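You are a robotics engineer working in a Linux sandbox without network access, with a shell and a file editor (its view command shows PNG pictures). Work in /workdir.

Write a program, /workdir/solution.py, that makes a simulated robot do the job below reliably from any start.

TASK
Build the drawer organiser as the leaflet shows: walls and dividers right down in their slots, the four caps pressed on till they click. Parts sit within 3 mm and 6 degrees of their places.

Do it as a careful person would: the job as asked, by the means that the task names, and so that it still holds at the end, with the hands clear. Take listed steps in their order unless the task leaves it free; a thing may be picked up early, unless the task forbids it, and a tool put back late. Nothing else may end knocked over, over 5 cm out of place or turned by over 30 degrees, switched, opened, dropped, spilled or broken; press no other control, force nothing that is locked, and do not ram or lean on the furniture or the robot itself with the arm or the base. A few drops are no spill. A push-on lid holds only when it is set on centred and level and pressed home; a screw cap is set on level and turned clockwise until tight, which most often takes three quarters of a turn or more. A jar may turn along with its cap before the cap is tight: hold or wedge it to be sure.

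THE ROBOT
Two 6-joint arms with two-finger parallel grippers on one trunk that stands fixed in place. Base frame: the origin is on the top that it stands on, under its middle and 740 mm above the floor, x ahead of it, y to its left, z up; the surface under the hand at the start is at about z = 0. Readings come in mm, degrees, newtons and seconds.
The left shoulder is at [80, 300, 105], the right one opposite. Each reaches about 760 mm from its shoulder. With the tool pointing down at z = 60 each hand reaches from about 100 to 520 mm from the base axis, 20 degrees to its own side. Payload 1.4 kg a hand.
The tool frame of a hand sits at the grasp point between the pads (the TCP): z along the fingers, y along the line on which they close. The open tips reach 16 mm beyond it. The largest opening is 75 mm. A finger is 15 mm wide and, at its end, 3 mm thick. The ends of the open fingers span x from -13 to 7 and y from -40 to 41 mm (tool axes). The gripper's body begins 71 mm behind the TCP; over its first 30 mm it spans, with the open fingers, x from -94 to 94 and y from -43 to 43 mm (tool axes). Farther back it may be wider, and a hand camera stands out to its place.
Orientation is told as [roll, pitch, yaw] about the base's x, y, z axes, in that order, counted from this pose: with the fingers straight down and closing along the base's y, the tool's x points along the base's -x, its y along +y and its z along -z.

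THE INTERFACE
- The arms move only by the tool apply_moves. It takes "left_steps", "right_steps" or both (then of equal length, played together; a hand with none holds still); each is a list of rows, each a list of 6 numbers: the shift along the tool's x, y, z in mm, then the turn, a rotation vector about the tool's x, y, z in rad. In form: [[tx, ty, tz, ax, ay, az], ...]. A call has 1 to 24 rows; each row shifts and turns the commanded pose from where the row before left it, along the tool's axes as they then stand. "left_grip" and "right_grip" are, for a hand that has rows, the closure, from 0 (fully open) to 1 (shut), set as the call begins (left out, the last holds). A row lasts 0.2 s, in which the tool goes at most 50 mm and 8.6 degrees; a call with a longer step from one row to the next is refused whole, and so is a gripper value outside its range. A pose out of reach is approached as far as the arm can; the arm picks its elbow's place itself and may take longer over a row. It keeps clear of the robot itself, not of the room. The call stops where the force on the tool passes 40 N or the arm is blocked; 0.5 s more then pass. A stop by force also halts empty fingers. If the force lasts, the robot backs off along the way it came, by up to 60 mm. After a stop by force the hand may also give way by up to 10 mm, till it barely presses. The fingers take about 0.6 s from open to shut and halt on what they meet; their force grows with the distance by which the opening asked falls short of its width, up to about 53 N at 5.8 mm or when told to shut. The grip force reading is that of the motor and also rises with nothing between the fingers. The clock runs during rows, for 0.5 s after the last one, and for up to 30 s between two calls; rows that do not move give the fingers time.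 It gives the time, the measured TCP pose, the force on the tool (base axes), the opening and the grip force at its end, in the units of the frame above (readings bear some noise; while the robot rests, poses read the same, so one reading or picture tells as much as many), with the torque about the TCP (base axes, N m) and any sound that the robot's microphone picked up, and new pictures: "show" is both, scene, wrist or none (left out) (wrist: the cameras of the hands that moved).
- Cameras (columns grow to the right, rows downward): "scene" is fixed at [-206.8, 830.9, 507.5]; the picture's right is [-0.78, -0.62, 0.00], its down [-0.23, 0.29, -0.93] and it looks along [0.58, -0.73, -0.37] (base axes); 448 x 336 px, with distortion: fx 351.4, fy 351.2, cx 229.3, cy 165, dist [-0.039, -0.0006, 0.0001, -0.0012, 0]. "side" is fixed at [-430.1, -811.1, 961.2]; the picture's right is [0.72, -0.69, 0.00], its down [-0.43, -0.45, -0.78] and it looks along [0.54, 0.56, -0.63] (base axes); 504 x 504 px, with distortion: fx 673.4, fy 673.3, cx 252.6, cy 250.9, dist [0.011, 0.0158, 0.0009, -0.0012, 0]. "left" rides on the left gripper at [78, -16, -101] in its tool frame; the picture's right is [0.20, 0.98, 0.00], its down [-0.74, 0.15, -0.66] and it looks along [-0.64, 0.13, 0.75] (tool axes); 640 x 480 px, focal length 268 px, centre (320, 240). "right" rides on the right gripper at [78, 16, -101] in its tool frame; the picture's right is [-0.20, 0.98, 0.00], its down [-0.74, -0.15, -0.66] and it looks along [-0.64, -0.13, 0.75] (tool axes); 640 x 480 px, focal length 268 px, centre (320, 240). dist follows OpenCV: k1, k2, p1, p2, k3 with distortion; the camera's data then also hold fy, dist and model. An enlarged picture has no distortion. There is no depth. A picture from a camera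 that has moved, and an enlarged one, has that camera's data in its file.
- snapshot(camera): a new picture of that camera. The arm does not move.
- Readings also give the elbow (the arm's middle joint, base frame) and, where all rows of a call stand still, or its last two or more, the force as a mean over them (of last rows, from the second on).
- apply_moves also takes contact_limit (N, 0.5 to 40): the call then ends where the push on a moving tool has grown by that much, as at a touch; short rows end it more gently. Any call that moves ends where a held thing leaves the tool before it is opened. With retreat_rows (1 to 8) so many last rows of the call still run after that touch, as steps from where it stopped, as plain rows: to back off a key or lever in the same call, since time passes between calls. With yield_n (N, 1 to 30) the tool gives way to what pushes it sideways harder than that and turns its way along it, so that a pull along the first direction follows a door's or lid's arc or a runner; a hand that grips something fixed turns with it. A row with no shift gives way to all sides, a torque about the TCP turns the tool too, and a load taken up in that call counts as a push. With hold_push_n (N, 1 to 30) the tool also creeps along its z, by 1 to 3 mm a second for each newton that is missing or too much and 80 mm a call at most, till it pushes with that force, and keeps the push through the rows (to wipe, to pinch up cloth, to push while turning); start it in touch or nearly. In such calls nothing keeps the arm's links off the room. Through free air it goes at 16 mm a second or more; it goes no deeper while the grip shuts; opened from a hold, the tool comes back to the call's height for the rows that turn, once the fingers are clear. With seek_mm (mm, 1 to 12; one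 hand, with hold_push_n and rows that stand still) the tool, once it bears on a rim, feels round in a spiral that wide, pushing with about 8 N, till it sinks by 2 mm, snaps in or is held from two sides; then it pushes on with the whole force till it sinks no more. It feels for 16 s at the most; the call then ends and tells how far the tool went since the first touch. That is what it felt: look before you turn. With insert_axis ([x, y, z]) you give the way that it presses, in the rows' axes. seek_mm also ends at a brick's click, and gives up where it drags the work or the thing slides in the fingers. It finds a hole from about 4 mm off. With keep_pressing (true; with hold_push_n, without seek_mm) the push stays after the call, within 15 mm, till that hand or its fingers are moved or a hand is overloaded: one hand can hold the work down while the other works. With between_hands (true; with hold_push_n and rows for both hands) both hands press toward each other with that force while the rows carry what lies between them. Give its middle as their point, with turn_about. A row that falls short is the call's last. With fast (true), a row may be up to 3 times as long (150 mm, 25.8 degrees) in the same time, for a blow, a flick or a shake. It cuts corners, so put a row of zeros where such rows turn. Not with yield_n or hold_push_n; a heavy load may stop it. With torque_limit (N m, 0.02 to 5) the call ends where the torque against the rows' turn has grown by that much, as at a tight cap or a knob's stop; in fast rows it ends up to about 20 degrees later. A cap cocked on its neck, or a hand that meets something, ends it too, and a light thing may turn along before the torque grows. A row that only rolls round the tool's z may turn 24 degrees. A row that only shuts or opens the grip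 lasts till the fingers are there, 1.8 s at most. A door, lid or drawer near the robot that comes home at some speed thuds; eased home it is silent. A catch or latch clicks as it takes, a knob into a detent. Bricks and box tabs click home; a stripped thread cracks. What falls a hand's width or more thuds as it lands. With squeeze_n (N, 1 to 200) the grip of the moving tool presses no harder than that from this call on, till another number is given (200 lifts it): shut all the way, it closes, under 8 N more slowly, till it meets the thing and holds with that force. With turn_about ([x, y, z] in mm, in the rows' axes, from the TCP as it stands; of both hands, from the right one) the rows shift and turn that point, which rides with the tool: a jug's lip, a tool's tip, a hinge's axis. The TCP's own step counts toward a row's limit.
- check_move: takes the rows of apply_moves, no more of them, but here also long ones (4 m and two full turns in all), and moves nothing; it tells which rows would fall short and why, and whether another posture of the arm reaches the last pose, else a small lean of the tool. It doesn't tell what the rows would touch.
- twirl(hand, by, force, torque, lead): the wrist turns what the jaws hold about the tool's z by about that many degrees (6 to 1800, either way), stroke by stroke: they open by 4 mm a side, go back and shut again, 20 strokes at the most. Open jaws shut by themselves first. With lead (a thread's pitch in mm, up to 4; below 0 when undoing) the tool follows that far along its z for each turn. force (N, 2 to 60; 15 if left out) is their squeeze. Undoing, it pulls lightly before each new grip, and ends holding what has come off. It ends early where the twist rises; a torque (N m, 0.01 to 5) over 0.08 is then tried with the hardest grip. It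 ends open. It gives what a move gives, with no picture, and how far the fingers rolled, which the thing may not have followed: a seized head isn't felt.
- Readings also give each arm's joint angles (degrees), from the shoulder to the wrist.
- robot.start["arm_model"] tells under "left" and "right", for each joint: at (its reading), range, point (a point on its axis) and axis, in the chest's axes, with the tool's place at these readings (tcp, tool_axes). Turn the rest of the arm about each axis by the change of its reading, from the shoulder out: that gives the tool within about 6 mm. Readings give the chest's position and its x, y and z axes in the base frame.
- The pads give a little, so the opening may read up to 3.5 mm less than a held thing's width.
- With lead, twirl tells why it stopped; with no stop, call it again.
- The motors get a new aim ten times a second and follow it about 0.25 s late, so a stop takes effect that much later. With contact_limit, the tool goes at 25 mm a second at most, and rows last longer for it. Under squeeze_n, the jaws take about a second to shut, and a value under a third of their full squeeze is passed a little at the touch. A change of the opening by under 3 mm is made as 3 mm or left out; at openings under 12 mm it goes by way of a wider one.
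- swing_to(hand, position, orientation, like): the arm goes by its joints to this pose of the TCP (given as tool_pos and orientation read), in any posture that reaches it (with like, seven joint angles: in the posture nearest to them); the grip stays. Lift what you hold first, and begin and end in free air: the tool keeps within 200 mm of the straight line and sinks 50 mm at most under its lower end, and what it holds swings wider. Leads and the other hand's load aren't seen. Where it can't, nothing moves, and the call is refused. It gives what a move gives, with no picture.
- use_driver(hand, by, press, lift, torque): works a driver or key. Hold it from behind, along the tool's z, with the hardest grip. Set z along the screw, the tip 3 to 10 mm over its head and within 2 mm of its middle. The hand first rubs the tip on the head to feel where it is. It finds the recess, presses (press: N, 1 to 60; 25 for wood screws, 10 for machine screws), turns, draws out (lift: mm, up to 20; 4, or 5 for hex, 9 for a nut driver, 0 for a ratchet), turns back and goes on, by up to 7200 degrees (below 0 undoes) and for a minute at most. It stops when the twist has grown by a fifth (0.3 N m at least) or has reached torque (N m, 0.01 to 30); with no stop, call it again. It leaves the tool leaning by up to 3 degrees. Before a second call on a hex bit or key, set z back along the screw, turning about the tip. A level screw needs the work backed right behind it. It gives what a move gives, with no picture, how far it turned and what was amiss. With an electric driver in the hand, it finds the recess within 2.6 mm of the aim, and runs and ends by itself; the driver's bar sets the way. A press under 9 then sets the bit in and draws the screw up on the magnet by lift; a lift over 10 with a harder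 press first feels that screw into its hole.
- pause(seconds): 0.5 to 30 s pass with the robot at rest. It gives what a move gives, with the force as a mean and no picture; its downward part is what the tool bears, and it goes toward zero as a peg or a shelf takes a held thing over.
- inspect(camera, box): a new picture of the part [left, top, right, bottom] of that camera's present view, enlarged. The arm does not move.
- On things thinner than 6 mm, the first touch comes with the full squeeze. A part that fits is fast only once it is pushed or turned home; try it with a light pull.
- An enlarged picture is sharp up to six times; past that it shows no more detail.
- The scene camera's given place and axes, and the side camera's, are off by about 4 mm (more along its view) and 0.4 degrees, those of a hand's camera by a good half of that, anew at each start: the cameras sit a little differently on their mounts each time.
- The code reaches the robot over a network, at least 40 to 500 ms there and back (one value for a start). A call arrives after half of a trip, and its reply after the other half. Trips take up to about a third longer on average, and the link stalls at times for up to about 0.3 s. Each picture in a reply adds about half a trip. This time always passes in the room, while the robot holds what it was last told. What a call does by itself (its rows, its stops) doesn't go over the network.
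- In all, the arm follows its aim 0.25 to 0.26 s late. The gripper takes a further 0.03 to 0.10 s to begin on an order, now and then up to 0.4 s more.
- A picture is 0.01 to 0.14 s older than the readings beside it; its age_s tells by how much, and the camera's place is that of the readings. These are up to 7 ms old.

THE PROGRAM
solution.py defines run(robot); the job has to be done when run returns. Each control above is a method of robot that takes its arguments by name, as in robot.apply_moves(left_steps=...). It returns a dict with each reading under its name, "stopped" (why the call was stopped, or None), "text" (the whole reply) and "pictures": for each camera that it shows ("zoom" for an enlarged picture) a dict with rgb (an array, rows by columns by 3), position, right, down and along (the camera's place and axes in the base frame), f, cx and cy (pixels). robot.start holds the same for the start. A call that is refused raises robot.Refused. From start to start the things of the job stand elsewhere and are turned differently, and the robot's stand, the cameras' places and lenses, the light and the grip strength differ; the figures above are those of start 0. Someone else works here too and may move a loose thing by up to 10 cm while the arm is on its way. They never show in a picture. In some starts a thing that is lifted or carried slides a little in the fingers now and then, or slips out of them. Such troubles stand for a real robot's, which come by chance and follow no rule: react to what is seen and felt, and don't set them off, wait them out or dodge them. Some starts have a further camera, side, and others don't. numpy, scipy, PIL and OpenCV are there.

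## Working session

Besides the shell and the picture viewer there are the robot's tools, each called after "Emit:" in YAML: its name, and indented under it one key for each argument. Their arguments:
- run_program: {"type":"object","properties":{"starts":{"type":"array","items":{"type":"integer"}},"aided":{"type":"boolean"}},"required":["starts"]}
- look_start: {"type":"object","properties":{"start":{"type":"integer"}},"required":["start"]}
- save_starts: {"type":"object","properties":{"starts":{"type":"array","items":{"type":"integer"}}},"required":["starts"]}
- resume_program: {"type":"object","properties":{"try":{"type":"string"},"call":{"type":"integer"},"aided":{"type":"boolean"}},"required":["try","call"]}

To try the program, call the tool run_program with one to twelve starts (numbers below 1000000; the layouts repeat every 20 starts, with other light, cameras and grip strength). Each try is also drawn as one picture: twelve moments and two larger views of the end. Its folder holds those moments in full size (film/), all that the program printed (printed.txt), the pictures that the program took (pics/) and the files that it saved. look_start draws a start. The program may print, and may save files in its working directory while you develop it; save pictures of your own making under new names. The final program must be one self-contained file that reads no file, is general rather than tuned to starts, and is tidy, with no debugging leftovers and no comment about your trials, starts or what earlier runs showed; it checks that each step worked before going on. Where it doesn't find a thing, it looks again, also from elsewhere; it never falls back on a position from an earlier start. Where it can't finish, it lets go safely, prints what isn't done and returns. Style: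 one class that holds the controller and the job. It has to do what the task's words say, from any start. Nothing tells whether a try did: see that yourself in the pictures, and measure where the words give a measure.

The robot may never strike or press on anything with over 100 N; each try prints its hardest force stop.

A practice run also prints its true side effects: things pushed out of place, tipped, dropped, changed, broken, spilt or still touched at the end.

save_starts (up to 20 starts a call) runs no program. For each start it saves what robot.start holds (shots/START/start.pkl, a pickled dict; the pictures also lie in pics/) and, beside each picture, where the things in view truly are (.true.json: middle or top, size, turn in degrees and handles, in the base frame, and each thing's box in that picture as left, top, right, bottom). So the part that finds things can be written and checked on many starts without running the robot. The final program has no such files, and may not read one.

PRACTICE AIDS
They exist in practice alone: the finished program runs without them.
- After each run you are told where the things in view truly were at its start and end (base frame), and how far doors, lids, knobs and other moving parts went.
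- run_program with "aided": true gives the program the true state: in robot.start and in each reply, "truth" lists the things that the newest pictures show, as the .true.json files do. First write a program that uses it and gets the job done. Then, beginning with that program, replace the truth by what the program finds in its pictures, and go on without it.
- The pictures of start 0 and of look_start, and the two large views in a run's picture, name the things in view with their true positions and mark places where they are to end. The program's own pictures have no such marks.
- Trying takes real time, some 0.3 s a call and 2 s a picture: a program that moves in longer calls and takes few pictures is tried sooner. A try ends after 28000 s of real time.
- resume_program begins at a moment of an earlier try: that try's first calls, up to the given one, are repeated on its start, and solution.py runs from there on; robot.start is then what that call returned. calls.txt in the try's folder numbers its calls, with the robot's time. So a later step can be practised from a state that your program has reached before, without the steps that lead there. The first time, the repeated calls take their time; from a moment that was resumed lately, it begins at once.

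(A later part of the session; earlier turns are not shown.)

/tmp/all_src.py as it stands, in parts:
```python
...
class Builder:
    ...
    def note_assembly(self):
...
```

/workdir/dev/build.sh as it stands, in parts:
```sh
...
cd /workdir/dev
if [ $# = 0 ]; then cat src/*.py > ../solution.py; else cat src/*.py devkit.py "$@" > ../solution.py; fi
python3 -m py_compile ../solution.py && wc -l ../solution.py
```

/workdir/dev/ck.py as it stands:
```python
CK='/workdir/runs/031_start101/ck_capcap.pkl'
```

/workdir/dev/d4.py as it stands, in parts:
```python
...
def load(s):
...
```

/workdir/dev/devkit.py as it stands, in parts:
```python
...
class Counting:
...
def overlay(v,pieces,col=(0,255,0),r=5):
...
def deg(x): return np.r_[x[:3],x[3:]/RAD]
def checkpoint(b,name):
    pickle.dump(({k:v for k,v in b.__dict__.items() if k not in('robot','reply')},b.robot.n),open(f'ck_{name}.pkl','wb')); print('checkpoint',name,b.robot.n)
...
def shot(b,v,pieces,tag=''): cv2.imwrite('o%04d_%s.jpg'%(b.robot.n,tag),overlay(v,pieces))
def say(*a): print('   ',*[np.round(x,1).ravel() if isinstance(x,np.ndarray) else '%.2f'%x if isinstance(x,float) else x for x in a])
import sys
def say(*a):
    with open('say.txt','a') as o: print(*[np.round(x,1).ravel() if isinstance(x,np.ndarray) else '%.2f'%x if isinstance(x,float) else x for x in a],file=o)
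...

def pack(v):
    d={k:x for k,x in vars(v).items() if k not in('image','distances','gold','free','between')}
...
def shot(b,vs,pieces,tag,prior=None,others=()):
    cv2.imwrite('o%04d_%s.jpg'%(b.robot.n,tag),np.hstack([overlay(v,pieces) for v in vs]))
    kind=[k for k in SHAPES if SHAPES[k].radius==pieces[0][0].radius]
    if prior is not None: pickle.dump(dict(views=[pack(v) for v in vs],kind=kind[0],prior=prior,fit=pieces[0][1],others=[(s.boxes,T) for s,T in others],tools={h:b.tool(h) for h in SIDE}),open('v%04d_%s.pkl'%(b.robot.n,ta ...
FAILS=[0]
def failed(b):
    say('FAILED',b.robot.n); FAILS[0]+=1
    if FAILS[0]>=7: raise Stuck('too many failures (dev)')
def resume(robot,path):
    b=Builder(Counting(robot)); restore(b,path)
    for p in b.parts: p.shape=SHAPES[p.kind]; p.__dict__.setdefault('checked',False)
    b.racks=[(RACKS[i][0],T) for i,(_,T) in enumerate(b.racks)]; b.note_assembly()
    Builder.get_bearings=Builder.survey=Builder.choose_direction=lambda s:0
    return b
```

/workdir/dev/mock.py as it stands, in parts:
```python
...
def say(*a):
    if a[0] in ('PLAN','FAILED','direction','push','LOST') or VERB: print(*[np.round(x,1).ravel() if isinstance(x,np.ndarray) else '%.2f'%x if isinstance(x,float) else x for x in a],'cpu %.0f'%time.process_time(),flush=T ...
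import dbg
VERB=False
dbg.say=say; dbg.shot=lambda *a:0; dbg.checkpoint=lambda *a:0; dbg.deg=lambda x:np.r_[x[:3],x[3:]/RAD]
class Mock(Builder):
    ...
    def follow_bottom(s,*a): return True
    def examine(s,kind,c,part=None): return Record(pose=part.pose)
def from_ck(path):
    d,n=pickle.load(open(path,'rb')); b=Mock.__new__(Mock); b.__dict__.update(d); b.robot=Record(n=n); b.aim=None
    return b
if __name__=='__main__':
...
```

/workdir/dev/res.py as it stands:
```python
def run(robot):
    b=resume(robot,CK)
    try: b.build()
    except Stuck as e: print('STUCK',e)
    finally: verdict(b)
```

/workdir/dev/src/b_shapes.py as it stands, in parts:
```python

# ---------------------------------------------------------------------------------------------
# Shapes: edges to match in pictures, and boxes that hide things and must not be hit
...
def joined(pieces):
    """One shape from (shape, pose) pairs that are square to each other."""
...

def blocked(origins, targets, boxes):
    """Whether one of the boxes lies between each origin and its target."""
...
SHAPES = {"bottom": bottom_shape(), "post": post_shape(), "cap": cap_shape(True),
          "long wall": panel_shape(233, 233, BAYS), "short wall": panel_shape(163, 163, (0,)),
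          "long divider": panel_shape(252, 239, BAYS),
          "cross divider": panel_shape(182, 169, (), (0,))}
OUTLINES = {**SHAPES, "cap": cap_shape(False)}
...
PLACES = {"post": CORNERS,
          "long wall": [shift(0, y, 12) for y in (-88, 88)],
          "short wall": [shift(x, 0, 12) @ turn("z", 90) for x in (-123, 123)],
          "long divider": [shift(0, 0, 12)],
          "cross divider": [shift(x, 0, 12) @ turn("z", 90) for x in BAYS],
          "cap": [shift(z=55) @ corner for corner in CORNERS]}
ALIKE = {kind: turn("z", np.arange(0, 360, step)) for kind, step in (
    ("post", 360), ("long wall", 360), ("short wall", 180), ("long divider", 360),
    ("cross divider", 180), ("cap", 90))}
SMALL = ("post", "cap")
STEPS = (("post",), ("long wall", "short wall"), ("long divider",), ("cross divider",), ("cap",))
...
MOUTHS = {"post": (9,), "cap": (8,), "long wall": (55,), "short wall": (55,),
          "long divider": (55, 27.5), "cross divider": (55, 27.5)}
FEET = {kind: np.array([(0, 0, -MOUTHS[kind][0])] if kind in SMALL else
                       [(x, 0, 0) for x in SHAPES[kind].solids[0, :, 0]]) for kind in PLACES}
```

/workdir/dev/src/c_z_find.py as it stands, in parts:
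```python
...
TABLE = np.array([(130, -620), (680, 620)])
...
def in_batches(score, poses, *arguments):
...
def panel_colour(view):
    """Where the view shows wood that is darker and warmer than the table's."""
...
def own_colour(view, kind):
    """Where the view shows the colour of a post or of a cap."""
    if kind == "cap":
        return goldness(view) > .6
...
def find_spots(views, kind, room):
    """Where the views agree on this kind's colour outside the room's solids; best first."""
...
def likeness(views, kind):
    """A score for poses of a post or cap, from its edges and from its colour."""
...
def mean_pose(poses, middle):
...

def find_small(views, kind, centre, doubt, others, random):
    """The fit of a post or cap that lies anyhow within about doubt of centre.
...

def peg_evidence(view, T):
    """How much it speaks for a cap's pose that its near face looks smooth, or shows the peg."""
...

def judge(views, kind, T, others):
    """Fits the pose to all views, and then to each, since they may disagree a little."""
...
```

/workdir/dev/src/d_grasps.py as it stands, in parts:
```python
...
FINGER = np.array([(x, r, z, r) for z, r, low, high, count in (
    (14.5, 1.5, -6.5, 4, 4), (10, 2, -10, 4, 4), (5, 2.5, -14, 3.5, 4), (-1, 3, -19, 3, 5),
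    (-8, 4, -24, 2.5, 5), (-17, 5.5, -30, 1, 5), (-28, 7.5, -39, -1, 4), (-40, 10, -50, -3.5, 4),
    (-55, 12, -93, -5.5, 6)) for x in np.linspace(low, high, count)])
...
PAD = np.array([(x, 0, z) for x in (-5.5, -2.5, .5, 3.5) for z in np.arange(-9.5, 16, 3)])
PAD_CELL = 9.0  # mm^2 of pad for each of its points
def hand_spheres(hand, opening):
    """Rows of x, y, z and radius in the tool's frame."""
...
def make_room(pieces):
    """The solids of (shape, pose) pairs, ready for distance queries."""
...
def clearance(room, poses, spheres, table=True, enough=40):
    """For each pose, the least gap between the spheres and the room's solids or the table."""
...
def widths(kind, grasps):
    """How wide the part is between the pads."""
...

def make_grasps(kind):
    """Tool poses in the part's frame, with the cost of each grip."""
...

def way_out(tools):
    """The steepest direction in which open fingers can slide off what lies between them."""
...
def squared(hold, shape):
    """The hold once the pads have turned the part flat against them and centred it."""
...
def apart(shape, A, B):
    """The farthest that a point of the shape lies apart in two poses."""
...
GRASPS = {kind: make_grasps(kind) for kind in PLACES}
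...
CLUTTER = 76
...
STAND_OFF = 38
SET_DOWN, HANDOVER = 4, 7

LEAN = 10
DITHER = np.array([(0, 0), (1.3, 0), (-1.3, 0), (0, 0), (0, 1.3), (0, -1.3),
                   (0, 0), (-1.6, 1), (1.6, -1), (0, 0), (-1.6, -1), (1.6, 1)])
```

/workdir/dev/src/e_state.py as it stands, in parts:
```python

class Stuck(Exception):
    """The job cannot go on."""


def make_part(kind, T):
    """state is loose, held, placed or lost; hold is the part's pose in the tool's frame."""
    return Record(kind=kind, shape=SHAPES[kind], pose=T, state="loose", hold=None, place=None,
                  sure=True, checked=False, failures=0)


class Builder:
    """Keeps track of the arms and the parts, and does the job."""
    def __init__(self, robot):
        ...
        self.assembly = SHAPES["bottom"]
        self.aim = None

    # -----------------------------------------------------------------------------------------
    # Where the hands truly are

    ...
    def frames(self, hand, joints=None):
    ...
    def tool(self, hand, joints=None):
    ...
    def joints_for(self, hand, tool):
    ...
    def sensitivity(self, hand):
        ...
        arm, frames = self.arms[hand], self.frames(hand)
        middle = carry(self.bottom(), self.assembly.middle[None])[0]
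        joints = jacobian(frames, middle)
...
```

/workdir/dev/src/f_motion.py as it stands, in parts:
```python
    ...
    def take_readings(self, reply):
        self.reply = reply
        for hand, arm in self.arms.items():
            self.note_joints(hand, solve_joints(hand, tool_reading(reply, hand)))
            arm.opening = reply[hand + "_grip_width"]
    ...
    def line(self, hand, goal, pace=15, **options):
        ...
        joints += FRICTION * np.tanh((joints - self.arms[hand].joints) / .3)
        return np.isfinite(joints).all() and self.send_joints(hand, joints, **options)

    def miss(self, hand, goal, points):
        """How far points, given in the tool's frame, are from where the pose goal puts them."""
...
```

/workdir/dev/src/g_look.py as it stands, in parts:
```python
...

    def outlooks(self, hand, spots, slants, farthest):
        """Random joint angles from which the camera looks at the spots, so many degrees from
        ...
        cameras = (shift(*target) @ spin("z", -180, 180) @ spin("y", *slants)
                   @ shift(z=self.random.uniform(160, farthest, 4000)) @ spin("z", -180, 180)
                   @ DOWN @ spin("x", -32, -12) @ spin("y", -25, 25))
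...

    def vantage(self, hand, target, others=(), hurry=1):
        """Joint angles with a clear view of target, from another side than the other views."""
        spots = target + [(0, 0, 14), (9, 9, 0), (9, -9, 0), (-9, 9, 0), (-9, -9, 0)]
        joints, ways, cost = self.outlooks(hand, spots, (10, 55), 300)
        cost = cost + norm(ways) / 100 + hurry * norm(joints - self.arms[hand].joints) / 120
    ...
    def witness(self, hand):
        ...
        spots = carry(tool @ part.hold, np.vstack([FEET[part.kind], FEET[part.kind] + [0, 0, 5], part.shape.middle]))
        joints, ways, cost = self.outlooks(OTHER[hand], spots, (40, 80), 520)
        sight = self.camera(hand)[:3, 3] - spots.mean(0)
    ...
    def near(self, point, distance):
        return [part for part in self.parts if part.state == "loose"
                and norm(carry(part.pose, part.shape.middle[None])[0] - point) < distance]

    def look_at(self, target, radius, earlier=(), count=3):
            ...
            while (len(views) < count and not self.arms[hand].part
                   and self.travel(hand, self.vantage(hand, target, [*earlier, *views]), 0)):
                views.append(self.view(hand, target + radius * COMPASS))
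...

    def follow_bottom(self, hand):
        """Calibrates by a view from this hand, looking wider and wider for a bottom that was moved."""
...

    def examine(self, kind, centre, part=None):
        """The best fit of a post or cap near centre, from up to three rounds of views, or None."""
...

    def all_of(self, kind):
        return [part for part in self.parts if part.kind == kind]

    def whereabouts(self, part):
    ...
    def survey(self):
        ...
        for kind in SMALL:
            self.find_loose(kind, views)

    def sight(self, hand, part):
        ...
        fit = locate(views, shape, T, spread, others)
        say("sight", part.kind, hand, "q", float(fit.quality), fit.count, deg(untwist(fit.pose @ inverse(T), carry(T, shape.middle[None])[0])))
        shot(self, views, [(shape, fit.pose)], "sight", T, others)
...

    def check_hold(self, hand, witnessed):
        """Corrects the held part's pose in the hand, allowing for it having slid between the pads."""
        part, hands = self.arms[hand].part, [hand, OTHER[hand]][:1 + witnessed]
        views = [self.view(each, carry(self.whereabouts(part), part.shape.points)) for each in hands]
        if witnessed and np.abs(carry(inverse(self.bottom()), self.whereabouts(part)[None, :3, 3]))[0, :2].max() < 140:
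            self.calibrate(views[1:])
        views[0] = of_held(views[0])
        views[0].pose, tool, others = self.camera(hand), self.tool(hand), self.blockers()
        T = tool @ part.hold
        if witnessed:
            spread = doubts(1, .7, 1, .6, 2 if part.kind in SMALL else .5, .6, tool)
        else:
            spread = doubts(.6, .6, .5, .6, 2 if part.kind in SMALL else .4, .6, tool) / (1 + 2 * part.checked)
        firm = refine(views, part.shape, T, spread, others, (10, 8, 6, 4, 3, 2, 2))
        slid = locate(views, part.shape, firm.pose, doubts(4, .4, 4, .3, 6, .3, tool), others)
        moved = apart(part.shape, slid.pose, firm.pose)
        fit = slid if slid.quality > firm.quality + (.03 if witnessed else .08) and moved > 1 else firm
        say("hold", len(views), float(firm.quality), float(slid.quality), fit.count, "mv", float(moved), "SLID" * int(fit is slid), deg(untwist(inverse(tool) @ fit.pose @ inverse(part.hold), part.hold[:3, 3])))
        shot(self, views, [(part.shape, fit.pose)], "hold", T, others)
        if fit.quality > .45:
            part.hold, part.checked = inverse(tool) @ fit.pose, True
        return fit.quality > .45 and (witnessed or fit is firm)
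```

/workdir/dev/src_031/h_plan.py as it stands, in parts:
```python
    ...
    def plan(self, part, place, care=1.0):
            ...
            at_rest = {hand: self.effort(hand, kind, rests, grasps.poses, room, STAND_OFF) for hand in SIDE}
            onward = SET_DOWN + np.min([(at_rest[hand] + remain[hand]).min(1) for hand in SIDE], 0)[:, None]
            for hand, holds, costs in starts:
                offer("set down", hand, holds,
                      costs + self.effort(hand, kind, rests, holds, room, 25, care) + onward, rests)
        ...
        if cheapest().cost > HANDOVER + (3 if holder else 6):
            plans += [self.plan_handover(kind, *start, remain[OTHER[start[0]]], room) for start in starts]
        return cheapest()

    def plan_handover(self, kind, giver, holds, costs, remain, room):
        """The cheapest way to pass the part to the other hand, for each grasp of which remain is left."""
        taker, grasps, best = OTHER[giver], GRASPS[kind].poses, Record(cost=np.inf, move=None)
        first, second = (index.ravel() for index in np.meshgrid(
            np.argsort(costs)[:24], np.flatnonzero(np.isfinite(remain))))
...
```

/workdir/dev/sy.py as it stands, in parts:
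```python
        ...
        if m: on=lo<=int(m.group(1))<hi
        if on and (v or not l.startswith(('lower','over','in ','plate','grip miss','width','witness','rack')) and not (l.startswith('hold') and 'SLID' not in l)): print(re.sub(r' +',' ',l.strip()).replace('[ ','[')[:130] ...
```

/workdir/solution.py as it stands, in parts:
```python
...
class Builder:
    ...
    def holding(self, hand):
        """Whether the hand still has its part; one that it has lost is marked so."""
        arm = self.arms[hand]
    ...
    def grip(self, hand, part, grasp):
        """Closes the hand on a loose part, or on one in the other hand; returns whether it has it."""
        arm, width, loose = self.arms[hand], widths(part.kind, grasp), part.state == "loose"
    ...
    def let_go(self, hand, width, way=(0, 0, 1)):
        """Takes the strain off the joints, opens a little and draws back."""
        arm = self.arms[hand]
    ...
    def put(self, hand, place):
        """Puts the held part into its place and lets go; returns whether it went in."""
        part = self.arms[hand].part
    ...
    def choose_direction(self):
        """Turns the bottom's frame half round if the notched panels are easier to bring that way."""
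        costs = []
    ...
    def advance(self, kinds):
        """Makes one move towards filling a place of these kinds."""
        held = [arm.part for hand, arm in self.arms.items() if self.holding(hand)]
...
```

View /workdir/dev/m.png

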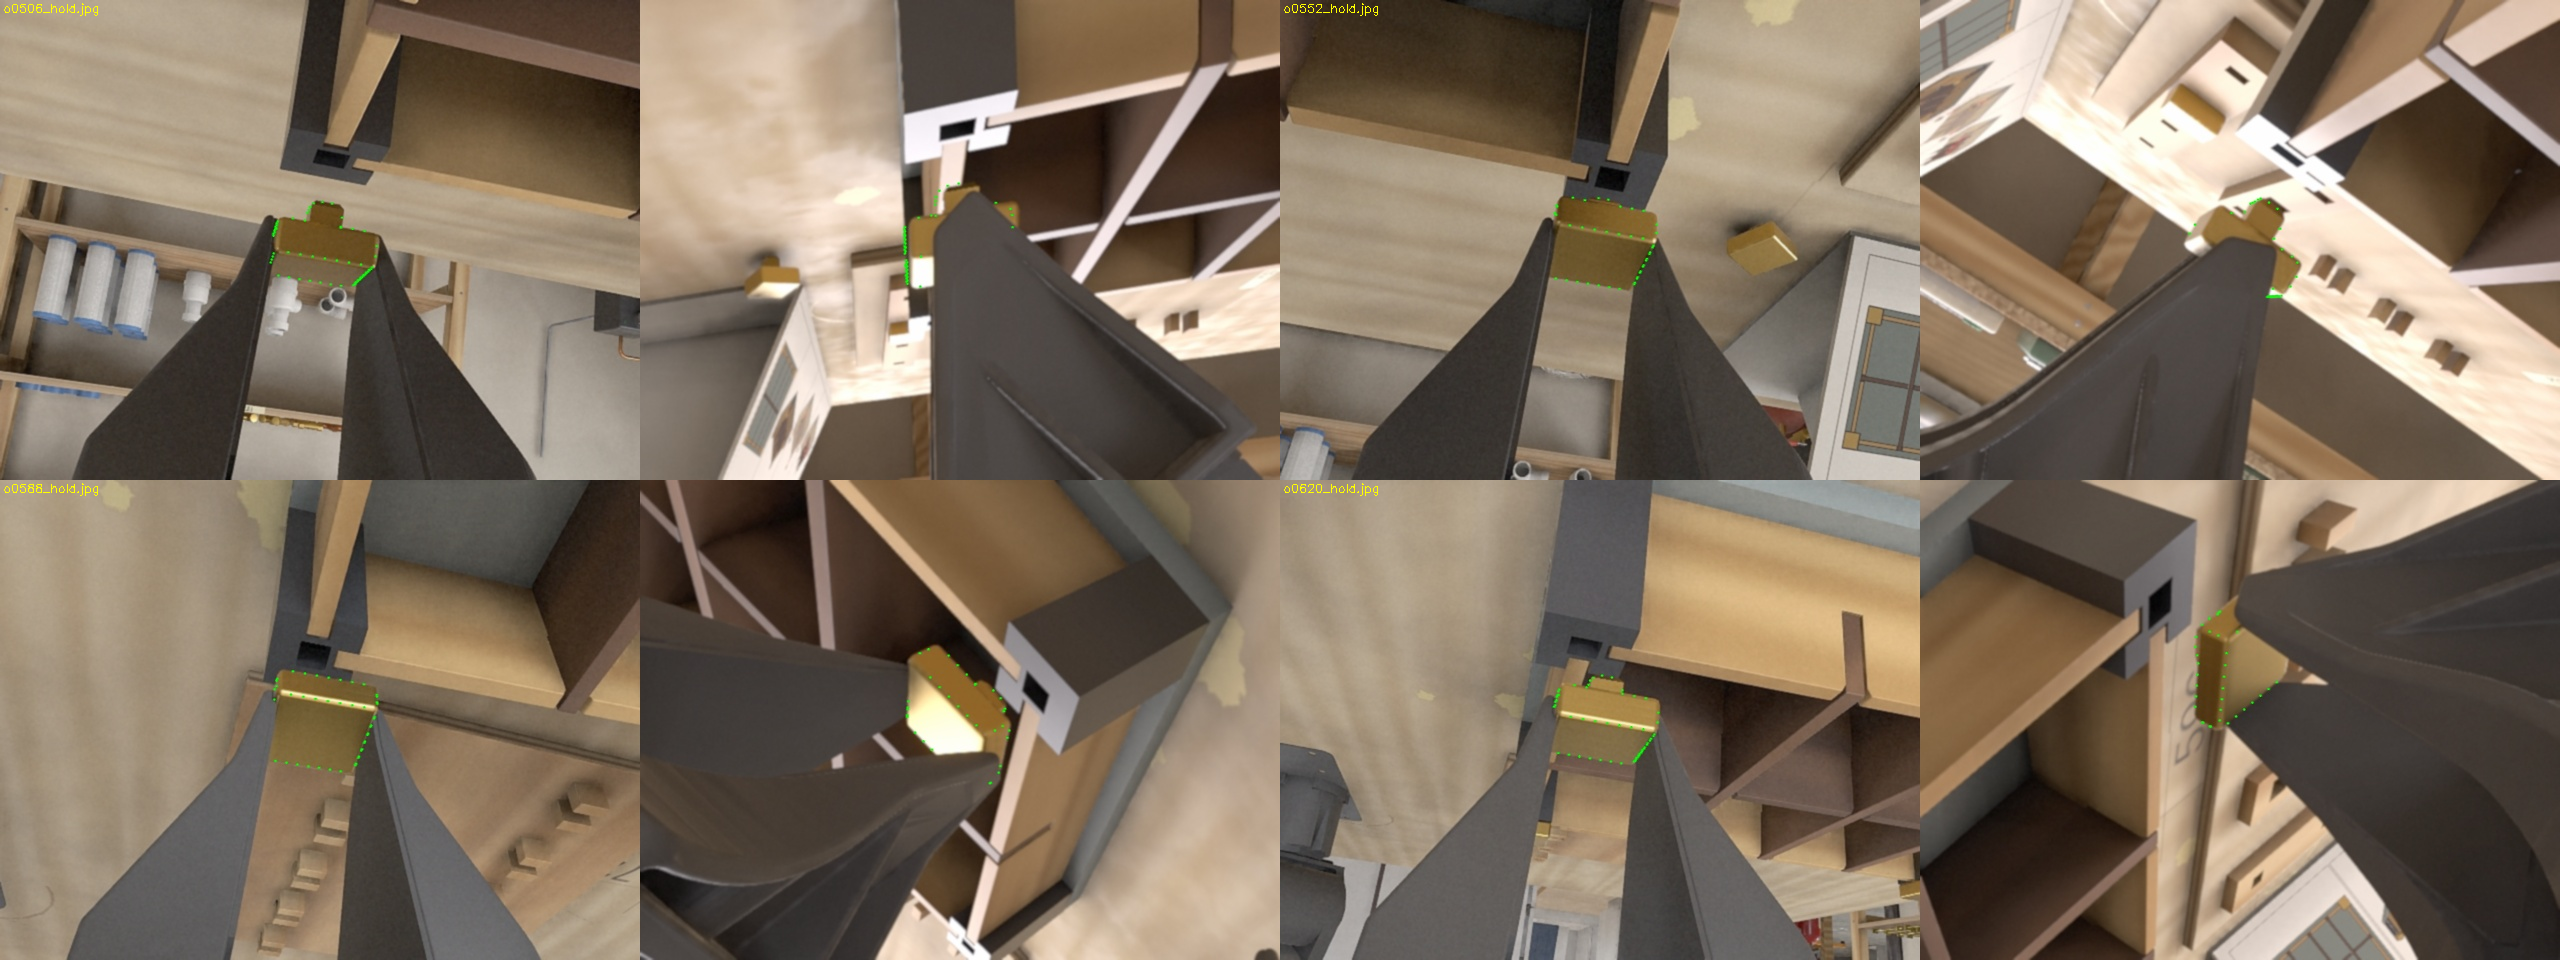

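```bash
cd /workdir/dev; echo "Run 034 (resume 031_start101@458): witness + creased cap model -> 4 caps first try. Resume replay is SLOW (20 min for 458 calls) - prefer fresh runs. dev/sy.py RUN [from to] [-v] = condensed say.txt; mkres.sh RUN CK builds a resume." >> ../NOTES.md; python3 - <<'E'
def sub(f,a,b,n=1):
    s=open(f).read(); assert a in s,(f,a); open(f,'w').write(s.replace(a,b) if n==0 else s.replace(a,b,n))
def between(f,a,b,new):
    s=open(f).read(); i=s.index(a); j=s.index(b,i) if b else len(s); open(f,'w').write(s[:i]+new+s[j:])

# ---- shapes
f='src/b_shapes.py'
sub(f,'''def blocked(''','''def middle_of(shape, T):
    return carry(T, shape.middle[None])[..., 0, :]


def corners_of(box):
    return np.array(list(product(*box.T)))


def blocked(''')

# ---- finding
f='src/c_z_find.py'
sub(f,'''    """Where the view shows the colour of a post or of a cap."""
''','''    """Where the view shows this kind's colour."""
    if kind not in SMALL:
        return panel_colour(view)
''')
between(f,'def find_small(','def peg_evidence(','''def decide(views, kind, poses, ways, others):
    """The best fit from these poses. Its margin tells how much more speaks for it than for the
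    part lying there any of these other ways round."""
    best = max((judge(views, kind, T, others) for T in poses), key=lambda fit: fit.evidence)
    fits = sorted([best] + [judge(views, kind, best.pose @ way, others) for way in ways],
                  key=lambda fit: -fit.evidence)
    fits[0].margin = fits[0].evidence - fits[1].evidence
    return fits[0]


def ways_round(shape, yaws):
    body = shape.solids[0].mean(0)
    return np.array([shift(*body) @ turn("x", over) @ turn("z", yaw) @ shift(*-body)
                     for over, yaw in product((0, 180), yaws)])


def find_small(views, kind, centre, others, random):
    """The fit of a post or cap that lies anyhow near centre."""
    shape, count = SHAPES[kind], 5000
    faces = np.array([EYE, turn("x", 90), turn("x", 90), turn("x", 180)])[random.integers(4, size=count)]
    turns = np.vstack([turn("z", random.uniform(0, 360, count)) @ faces
                       @ turn("z", 90 * random.integers(4, size=count)),
                       pose(Rotation.random(count, random_state=random).as_matrix())])
    middles = centre + random.normal(size=(2 * count, 3)) * (10 if kind == "post" else 4)
    poses = pose(position=middles) @ turns @ shift(*-shape.middle)
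    score, ways = likeness(views, kind), ways_round(shape, (0, 90, 180, 270))
    poses, _ = climb(score, poses, shape.middle, doubts(4, 4, 4, 12, 12, 12), 5, 60, 40, 3)
    poses, _ = climb(score, poses, shape.middle, doubts(2, 2, 2, 6, 6, 6), 2.5, 12, 60, 4)
    poses, _ = climb(score, (poses[:4, None] @ ways).reshape(-1, 4, 4), shape.middle,
                     doubts(2, 2, 2, 3, 3, 3), 2, 32, 40, 5)
    fit = decide(views, kind, poses[:3], ways[1:] if kind == "post" else ways[4:5], others)
    fit.colour = score(fit.pose[None], 1e3)[0] + .3
    if kind == "cap":
        fit.pose = fit_each(views, shape, fit.pose, others).pose
    return fit


def find_panel(views, kind, guesses, others, random):
    """The fit of a panel that lies anyhow, most likely at or below one of the guessed poses."""
    shape, room, count = SHAPES[kind], make_room(others), 80000
    layers = []
    for view in views:
        layer = np.float32(panel_colour(view))
        for solid, T in ((solid, T) for other, T in others for solid in other.solids):
            corners = carry(T, corners_of(solid))
            pixels, depths = project(view, corners)
            if corners[:, 2].max() > 50 and depths.min() > 30:
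                cv2.fillPoly(layer, [cv2.convexHull(np.int32(pixels))], .55)
        layers.append(soften(view, layer, view.focal / 100))
    low, high = shape.solids[0]
    face = np.array(list(product(np.linspace(low[0] + 8, high[0] - 8, 8), [0], (7, 27.5, 48))))

    def colour(poses):
        gap = clearance(room, poses, np.c_[face, np.full(len(face), 2)], False, 1)
        sunk = np.maximum(-2 - carry(poses, face)[..., 2].min(1), 0)
        return np.maximum(cover(views, layers, face, poses) - .2, .01) / (1 + sunk / 5) / (1.3 - .3 * gap)

    def score(poses, slack):
        return support(views, shape, poses, slack) * colour(poses) ** .5

    middles = np.c_[random.uniform(*TABLE, (count, 2)), 3 + random.exponential(18, count)]
    middles[::2, :2] = middle_of(shape, guesses[0])[:2] + random.normal(size=(count // 2, 2)) * 60
    rolls = random.choice([-90, 90], count) + random.normal(size=count) * random.choice([4, 15, 60], count)
    poses = (pose(position=middles) @ turn("z", random.uniform(0, 360, count))
             @ turn("y", random.normal(size=count) * random.choice([2, 10], count))
             @ turn("x", rolls) @ shift(*-shape.middle))
    poses = poses[np.argsort(-in_batches(colour, poses))[:3000]]
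    nearby = [T @ twist(random.normal(size=(400, 6)) @ doubts(15, 4, 8, 5, 3, 2).T) for T in guesses]
    poses, _ = climb(score, np.vstack([poses, guesses, *nearby]), shape.middle,
                     doubts(9, 9, 6, 5, 5, 4), 7, 40, 50, 4)
    ways = ways_round(shape, (0, 180) if len(ALIKE[kind]) == 1 else (0,))
    poses, _ = climb(score, (poses[:8, None] @ ways).reshape(-1, 4, 4), shape.middle,
                     doubts(4, 4, 3, 2, 2, 1.5), 3, 16, 60, 6)
    fit = decide(views, kind, poses[:3], ways[1:], others)
    fit.colour = colour(fit.pose[None])[0] + .3
    return fit


''')
between(f,'def judge(',None,'''def fit_each(views, shape, T, others):
    """Fits the pose to all views, and then to each, since they may disagree a little."""
    T = refine(views, shape, T, doubts(1.5, 1.5, 1.5, 2, 2, 2), others, (8, 5, 3)).pose
    fits = [refine([view], shape, T, doubts(1, 1, 1, .5, .5, .5), others, (6, 4, 2, 2)) for view in views]
    hits, count = sum(fit.quality * fit.count for fit in fits), sum(fit.count for fit in fits)
    poses = np.array([fit.pose for fit in fits if fit.count * len(fits) >= count / 4])
    return Record(pose=mean_pose(poses, shape.middle), each=fits, quality=hits / max(count, 1),
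                  count=count, evidence=hits - .3 * count)


def judge(views, kind, T, others):
    fit = fit_each([showing(view, kind) for view in views], OUTLINES[kind], T, others)
    if kind == "cap":
        fit.evidence += sum(peg_evidence(view, each.pose) for view, each in zip(views, fit.each))
    return fit
''')

# ---- grasps
f='src/d_grasps.py'
between(f,'def make_grasps(','def way_out(','''def grasp_family(kind, frames, spots, tilts, wanted):
    """Tool poses in the part's frame that close along the y of the frames, on spots of their x
    and z, with the cost of each grip; wanted is the pad area that holds well."""
    shape = SHAPES[kind]
    poses = np.array([frame @ shift(x, 0, z) @ turn("y", tilt) @ DOWN @ shift(z=-11)
                      for (x, z), frame, tilt in product(spots, frames, tilts)])
    boxes, inner = shape.solids[:1] if kind in SMALL else shape.boxes, widths(kind, poses[0]) / 2 - 2
    pads = np.array([carry(poses, PAD + [0, side * inner, 0])[:, :, None] for side in (-1, 1)])
    area = PAD_CELL * ((pads > boxes[:, 0]) & (pads < boxes[:, 1])).all(-1).any(-1).sum(-1).min(0)
    palm = clearance(make_room([(shape, EYE)]), poses, hand_spheres("left", 0)[2 * len(FINGER):], False)
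    lever = norm((carry(poses, np.array([[0, 0, 5]]))[:, 0] - shape.middle)[:, :2])
    keep = (area > .5 * wanted) & (palm > 6)
    return poses[keep], (3 * np.maximum(0, 1 - area / wanted) + (lever / 70) ** 2)[keep]


def make_grasps(kind):
    """Posts and caps are taken by their sides; panels by their faces or, lying flat, by their edges."""
    if kind in SMALL:
        heights, wanted = ((12, 22, 32, 42), 230) if kind == "post" else ((3, 4.5, 6, 7.5, 9), 110)
        families = [(turn("z", (0, 90, 180, 270)), product([0], heights), range(-180, 180, 10), wanted)]
    else:
        along, sides = np.arange(-105, 106, 15), turn("z", (0, 180))
        along = along[np.abs(along) < SHAPES[kind].radius - 15]
        flat = [shift(z=27.5) @ turn("x", over) @ side for over in (-90, 90) for side in sides]
        families = [(sides, product(along, (28, 38)), range(-60, 61, 10), 280),
                    (sides, product(along[::2], [17]), range(140, 221, 20), 280),
                    (flat, product(along[np.abs(along) < 65], (1.5, 3.5, 5, 6.5)), range(-45, 46, 15), 70)]
    poses, costs = zip(*(grasp_family(kind, *family) for family in families))
    return Record(poses=np.vstack(poses), cost=np.concatenate(costs))


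''')
sub(f,'''SET_DOWN, HANDOVER = 4, 7
''','''SET_DOWN, HANDOVER, DETOUR = 4, 7, 25
''')

# ---- state
f='src/e_state.py'
sub(f,'''class Stuck(Exception):
    """The job cannot go on."""


def make_part(kind, T):
    """state is loose, held, placed or lost; hold is the part's pose in the tool's frame."""
    return Record(kind=kind, shape=SHAPES[kind], pose=T, state="loose", hold=None, place=None,
                  sure=True, checked=False, failures=0)
''','''def make_part(kind, T, state="loose"):
    """state is loose, held, placed or lost; hold is the part's pose in the tool's frame, and
    place that in the bottom's."""
    return Record(kind=kind, shape=SHAPES[kind], pose=T, state=state, hold=None, place=None,
                  sure=True, checked=False, sought=False, clicked=False, failures=0, pushes=0)
''')
sub(f,'''        self.aim = None
''','''        self.aim = None
        self.shaken = False
        self.snaps = 0
''')

# ---- motion
f='src/f_motion.py'
sub(f,"        self.reply = reply\n","        self.reply = reply\n        self.snaps += \"snap\" in reply[\"text\"]\n")
sub(f,'''        return np.isfinite(joints).all() and self.send_joints(hand, joints, **options)

    def miss''','''        reached = np.cumprod(np.isfinite(joints).all(1)) > 0
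        return reached[0] and self.send_joints(hand, joints[reached], **options) and reached[-1]

    def miss''')

# ---- looking
f='src/g_look.py'
sub(f,'raise Stuck(','raise RuntimeError(',0)
sub(f,"def outlooks(self, hand, spots, slants, farthest):","def outlooks(self, hand, spots, slants, distances):")
sub(f,"self.random.uniform(160, farthest, 4000)","self.random.uniform(*distances, 4000)")
sub(f,"(40, 80), 520)","(40, 80), (160, 520))")
sub(f,'''    def vantage(self, hand, target, others=(), hurry=1):
        """Joint angles with a clear view of target, from another side than the other views."""''','''    def vantage(self, hand, target, others=(), hurry=1, distance=160):
        """Joint angles with a clear view of target, from another side than the other views."""''')
sub(f,"self.outlooks(hand, spots, (10, 55), 300)","self.outlooks(hand, spots, (10, 55), (distance, distance + 140))")
sub(f,'''                   and self.travel(hand, self.vantage(hand, target, [*earlier, *views]), 0)):''',
'''                   and self.travel(hand, self.vantage(hand, target, [*earlier, *views], 1, 130 + radius), 0)):''')
between(f,'    def follow_bottom(','    # ------','''    def follow_bottom(self, hand, points=None):
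        """Calibrates by a new view from this hand, looking wider and wider for a bottom that was
        moved; returns the view, or None."""
        before, view = self.doubt.copy(), self.view(hand, points)
        for distance, degrees in ((1, .4), (5, 2), (20, 6), (50, 15)):
            self.unsettle(distance, degrees)
            start = self.state[-3:].copy()
            fit, matched = self.calibrate([view])
            if matched:
                say("plate", hand, float(fit.quality), fit.count, distance, self.state[-3:] - start)
                shot(self, [view], [(self.assembly, self.bottom())] + self.in_hands(), "plate")
                return view
            self.doubt = before.copy()
        say("NO PLATE", hand, float(fit.quality), fit.count)
        shot(self, [view], [(self.assembly, self.bottom())] + self.in_hands(), "noplate")
        return None

    def over_bottom(self, point):
        return (np.abs(carry(inverse(self.bottom()), point[None])[0, :2]) < [150, 115]).all()

''')
between(f,'    def examine(','    def all_of(','''    def examine(self, part, T, quick=False):
        """The best fit of a part near the pose T, from up to three rounds of views, or None."""
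        kind, shape, earlier, best = part.kind, part.shape, [], None
        for _ in range(3):
            views, others = self.look_at(middle_of(shape, T), shape.radius + 20, earlier), self.blockers(part)
            if not views:
                break
            fit = (find_small(views, kind, middle_of(shape, T), others, self.random) if kind in SMALL
                   else find_panel(views, kind, [T], others, self.random))
            fit.sure = fit.quality > (.68 if kind in SMALL else .55) and fit.margin > 20
            say("examine", kind, middle_of(shape, fit.pose), "q", float(fit.quality), "mg", float(fit.margin), "col", float(fit.colour), "tilt", float(np.degrees(np.arccos(fit.pose[2, 2]))))
            shot(self, views, [(shape, fit.pose)], "examine", T, others)
            if fit.colour < .5:
                break
            if best is None or (fit.sure, fit.quality) > (best.sure, best.quality):
                best, T = fit, fit.pose
            if fit.sure or quick:
                break
            earlier = views
        return best if best and best.quality > (.3 if kind == "cap" else .45) else None

    def find_lost(self, kind, views):
        """Finds the lost parts of this kind in views of the whole table."""
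        shape, lost, doubtful = SHAPES[kind], self.all_of(kind, "lost"), []

        def claimed(T, gap):
            room = make_room([(shape, self.whereabouts(part)) for part in self.all_of(kind, "loose", "placed")])
            return clearance(room, T[None], np.append(shape.middle, 0)[None], False)[0] < gap

        def add(fit):
            if lost and not claimed(fit.pose, 2):
                part = lost.pop(0)
                part.state, part.pose, part.sure = "loose", fit.pose, fit.sure

        for part in lost:
            part.sought = True
        if kind in SMALL:
            guesses = [shift(*spot - shape.middle) for spot in find_spots(views, kind, self.room())]
        else:
            seats = [self.bottom() @ place @ shift(z=z) for _, place in self.open_places([kind]) for z in (0, 30)]
            fit = find_panel(views, kind, [lost[0].pose, *seats], self.blockers(), self.random)
            say("panel", kind, middle_of(shape, fit.pose), float(fit.quality), float(fit.colour))
            shot(self, views, [(shape, fit.pose)], "panel", lost[0].pose, self.blockers())
            guesses = [fit.pose]
        for T in guesses:
            if lost and not claimed(T, 9 if kind in SMALL else 0):
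                fit = self.examine(lost[0], T, kind == "cap")
                if fit and (fit.sure or kind == "cap" and fit.colour > .7):
                    add(fit)
                elif fit:
                    doubtful.append(fit)
        for fit in sorted(doubtful, key=lambda fit: -fit.quality):
            add(fit)

''')
sub(f,'''    def all_of(self, kind):
        return [part for part in self.parts if part.kind == kind]
''','''    def all_of(self, kind, *states):
        return [part for part in self.parts if part.kind == kind and part.state in states]
''')
sub(f,'''            self.find_loose(kind, views)
''','''            self.parts += [make_part(kind, self.bottom(), "lost") for _ in PLACES[kind]]
            self.find_lost(kind, views)
''')
between(f,'    def check_hold(',None,'''    def check_hold(self, hand, witnessed):
        """Corrects the held part's pose in the hand, allowing for it having slid between the pads;
        returns whether that pose is sure."""
        part, hands = self.arms[hand].part, [hand, OTHER[hand]][:1 + witnessed]
        views = [self.view(each, carry(self.whereabouts(part), part.shape.points)) for each in hands]
        if witnessed and self.over_bottom(self.whereabouts(part)[:3, 3]):
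            self.calibrate(views[1:])
        views[0] = of_held(views[0])
        views[0].pose, tool, others = self.camera(hand), self.tool(hand), self.blockers()
        T = tool @ part.hold
        if witnessed:
            spread = doubts(1, .7, 1, .6, 2 if part.kind in SMALL else .5, .6, tool)
        else:
            spread = doubts(.6, .6, .5, .6, 2 if part.kind in SMALL else .4, .6, tool) / (1 + 2 * part.checked)
        fit = firm = refine(views, part.shape, T, spread, others, (10, 8, 6, 4, 3, 2, 2))
        for scale in (1, 3.5):
            slid = locate(views, part.shape, fit.pose, doubts(4 * scale, .4, 4 * scale, .3, 6 * scale, .3, tool), others)
            if slid.quality > fit.quality + (.03 if witnessed else .08) and apart(part.shape, slid.pose, fit.pose) > 1:
                fit = slid
            if fit.quality > .6:
                break
        say("hold", len(views), float(firm.quality), float(slid.quality), fit.count, "mv", float(apart(part.shape, slid.pose, firm.pose)), "SLID" * int(fit is not firm), deg(untwist(inverse(tool) @ fit.pose @ inverse(part.hold), part.hold[:3, 3])))
        shot(self, views, [(part.shape, fit.pose)], "hold", T, others)
        if fit.quality > .45:
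            part.hold, part.checked = inverse(tool) @ fit.pose, True
        return fit.quality > .45 and (witnessed or fit is firm)

    def check_seat(self, part, views):
        """The fit of a placed part, which may stand too high in its slot."""
        seat = self.bottom() @ part.place
        others = [(SHAPES["bottom"], self.bottom())] + [
            (other.shape, self.whereabouts(other)) for other in self.parts
            if other is not part and other.state != "lost"]
        pitch = 3 if part.kind in SMALL else .4
        firm = refine(views, part.shape, seat, doubts(.7, .7, 1, 1, pitch, .4, seat), others, (4, 3, 2, 2))
        high = locate(views, part.shape, shift(z=4) @ seat, doubts(1, 1, 6, 1, pitch + 2, .5, seat), others)
        fit = high if high.quality > firm.quality + .12 else firm
        fit.heights = (carry(inverse(seat) @ fit.pose, FEET[part.kind]) - FEET[part.kind])[:, 2]
        say("seat", part.kind, float(firm.quality), float(high.quality), fit.count, fit.heights)
        return fit
''')
s=open(f).read()
s=s.replace("carry(part.pose, part.shape.middle[None])[0]","middle_of(part.shape, part.pose)")
open(f,'w').write(s)
for f in ('src/c_vision.py','src/e_state.py'):
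    s=open(f).read()
    s=s.replace("carry(T, shape.middle[None])[0]","middle_of(shape, T)").replace("carry(self.bottom(), self.assembly.middle[None])[0]","middle_of(self.assembly, self.bottom())")
    open(f,'w').write(s)

# ---- planning
f='src/h_plan.py'
sub(f,'''            onward = SET_DOWN + np.min([(at_rest[hand] + remain[hand]).min(1) for hand in SIDE], 0)[:, None]
''','''            onward = SET_DOWN + np.min([(at_rest[hand] + np.minimum(remain[hand], DETOUR)).min(1)
                                        for hand in SIDE], 0)[:, None]
''')
sub(f,'''            plans += [self.plan_handover(kind, *start, remain[OTHER[start[0]]], room) for start in starts]
        return cheapest()
''','''            plans += [self.plan_handover(kind, *start, remain[OTHER[start[0]]], room) for start in starts]
        if not np.isfinite(cheapest().cost) and np.isfinite(list(remain.values())).any():
            # No one handover will do: pass it over for a good grip, to be passed back.
            remain = np.where(grasps.cost < 1, DETOUR + grasps.cost, np.inf)
            plans += [self.plan_handover(kind, *start, remain, room) for start in starts]
        return cheapest()
''')
E
cat > src/j_job.py <<'E'

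    # -----------------------------------------------------------------------------------------
    # Gripping and letting go

    def holding(self, hand):
        """Whether the hand still has its part; one that it has lost is marked so."""
        arm, part = self.arms[hand], self.arms[hand].part
        if part and abs(arm.opening + .9 - widths(part.kind, inverse(part.hold))) > 2.5:
            say("LOST", part.kind, float(arm.opening), middle_of(part.shape, self.whereabouts(part)))
            part.pose, part.state, part.sought = self.whereabouts(part), "lost", False
            arm.part, self.shaken = None, True
            self.line(hand, shift(z=STAND_OFF) @ self.tool(hand), pace=7)
        return arm.part is not None

    def grip(self, hand, part, grasp):
        """Closes the hand on a loose part, or on one in the other hand; returns whether it has it."""
        arm, width, loose = self.arms[hand], widths(part.kind, grasp), part.state == "loose"
        expected = self.whereabouts(part)
        goal = expected @ grasp
        way = way_out(goal) if loose else -goal[:3, 2]
        back = pose(position=np.outer((0, 10, 22, STAND_OFF), way)) @ goal
        opening = next((width + spare for spare in (20, 15) if loose and clearance(
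            self.room(part), back, hand_spheres(hand, width + spare), False).min() > 4), width + 11)
        if not self.travel(hand, self.joints_for(hand, back[-1]), opening):
            return False
        if not loose and not self.holding(OTHER[hand]):
            return False
        if not self.sight(hand, part) and not part.failures:
            part.sure = False
            return False
        if apart(part.shape, part.pose, expected) > 7:
            return False
        goal, tip = part.pose @ grasp, np.array([[0, 0, 12]])
        if self.line(hand, shift(*way * 16) @ goal, pace=10):
            self.settle(hand, shift(*way * 16) @ goal, tip, 2, 3)
            if self.line(hand, goal, pace=6):
                self.settle(hand, goal, tip, 1, .8)
                say("grip miss", self.miss(hand, goal, tip))
                self.send(hand, still=6, opening=0)
        say("width", float(arm.opening))
        if abs(arm.opening + .9 - width) > 1:
            self.send(hand, still=3, opening=opening)
            self.line(hand, shift(*way * STAND_OFF) @ self.tool(hand), pace=8)
            part.sure = False
            return False
        part.hold = squared(inverse(self.tool(hand)) @ part.pose, part.shape)
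        arm.part, part.state, part.checked = part, "held", False
        return True

    def let_go(self, hand, hold, way=(0, 0, 1)):
        """Takes the strain off the joints, opens a little and draws back."""
        arm = self.arms[hand]
        self.send_joints(hand, [arm.joints])
        self.send(hand, still=3, opening=widths(arm.part.kind, inverse(hold)) + 12)
        arm.part = None
        self.line(hand, shift(*STAND_OFF * np.array(way)) @ self.tool(hand), pace=7, still=1)

    def pick_up(self, hand, part, grasp):
        if not self.grip(hand, part, grasp):
            return False
        points, rise = carry(part.pose, part.shape.points), STAND_OFF
        if self.over_bottom(points.mean(0)) and part.kind != "post":
            rise = max(rise, CLUTTER - points[:, 2].min())
        self.line(hand, shift(z=rise) @ self.tool(hand), pace=7, still=1)
        return True

    def bring(self, hand, T, spare=0):
        """Carries the held part to this pose, or up to spare higher; returns whether it got there."""
        goal = T @ inverse(self.arms[hand].part.hold)
        goal = shift(z=spare * (self.leeway(hand, shift(z=spare) @ goal) > 3)) @ goal
        arrived = self.travel(hand, self.joints_for(hand, goal))
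        return self.holding(hand) and arrived

    def set_down(self, hand, T):
        """Stands the held part free, to be gripped anew."""
        part = self.arms[hand].part
        if not (self.bring(hand, shift(z=20) @ T, 10) and self.check_hold(hand, self.witness(hand))):
            return False
        goal, feet = T @ inverse(part.hold), carry(part.hold, FEET[part.kind])
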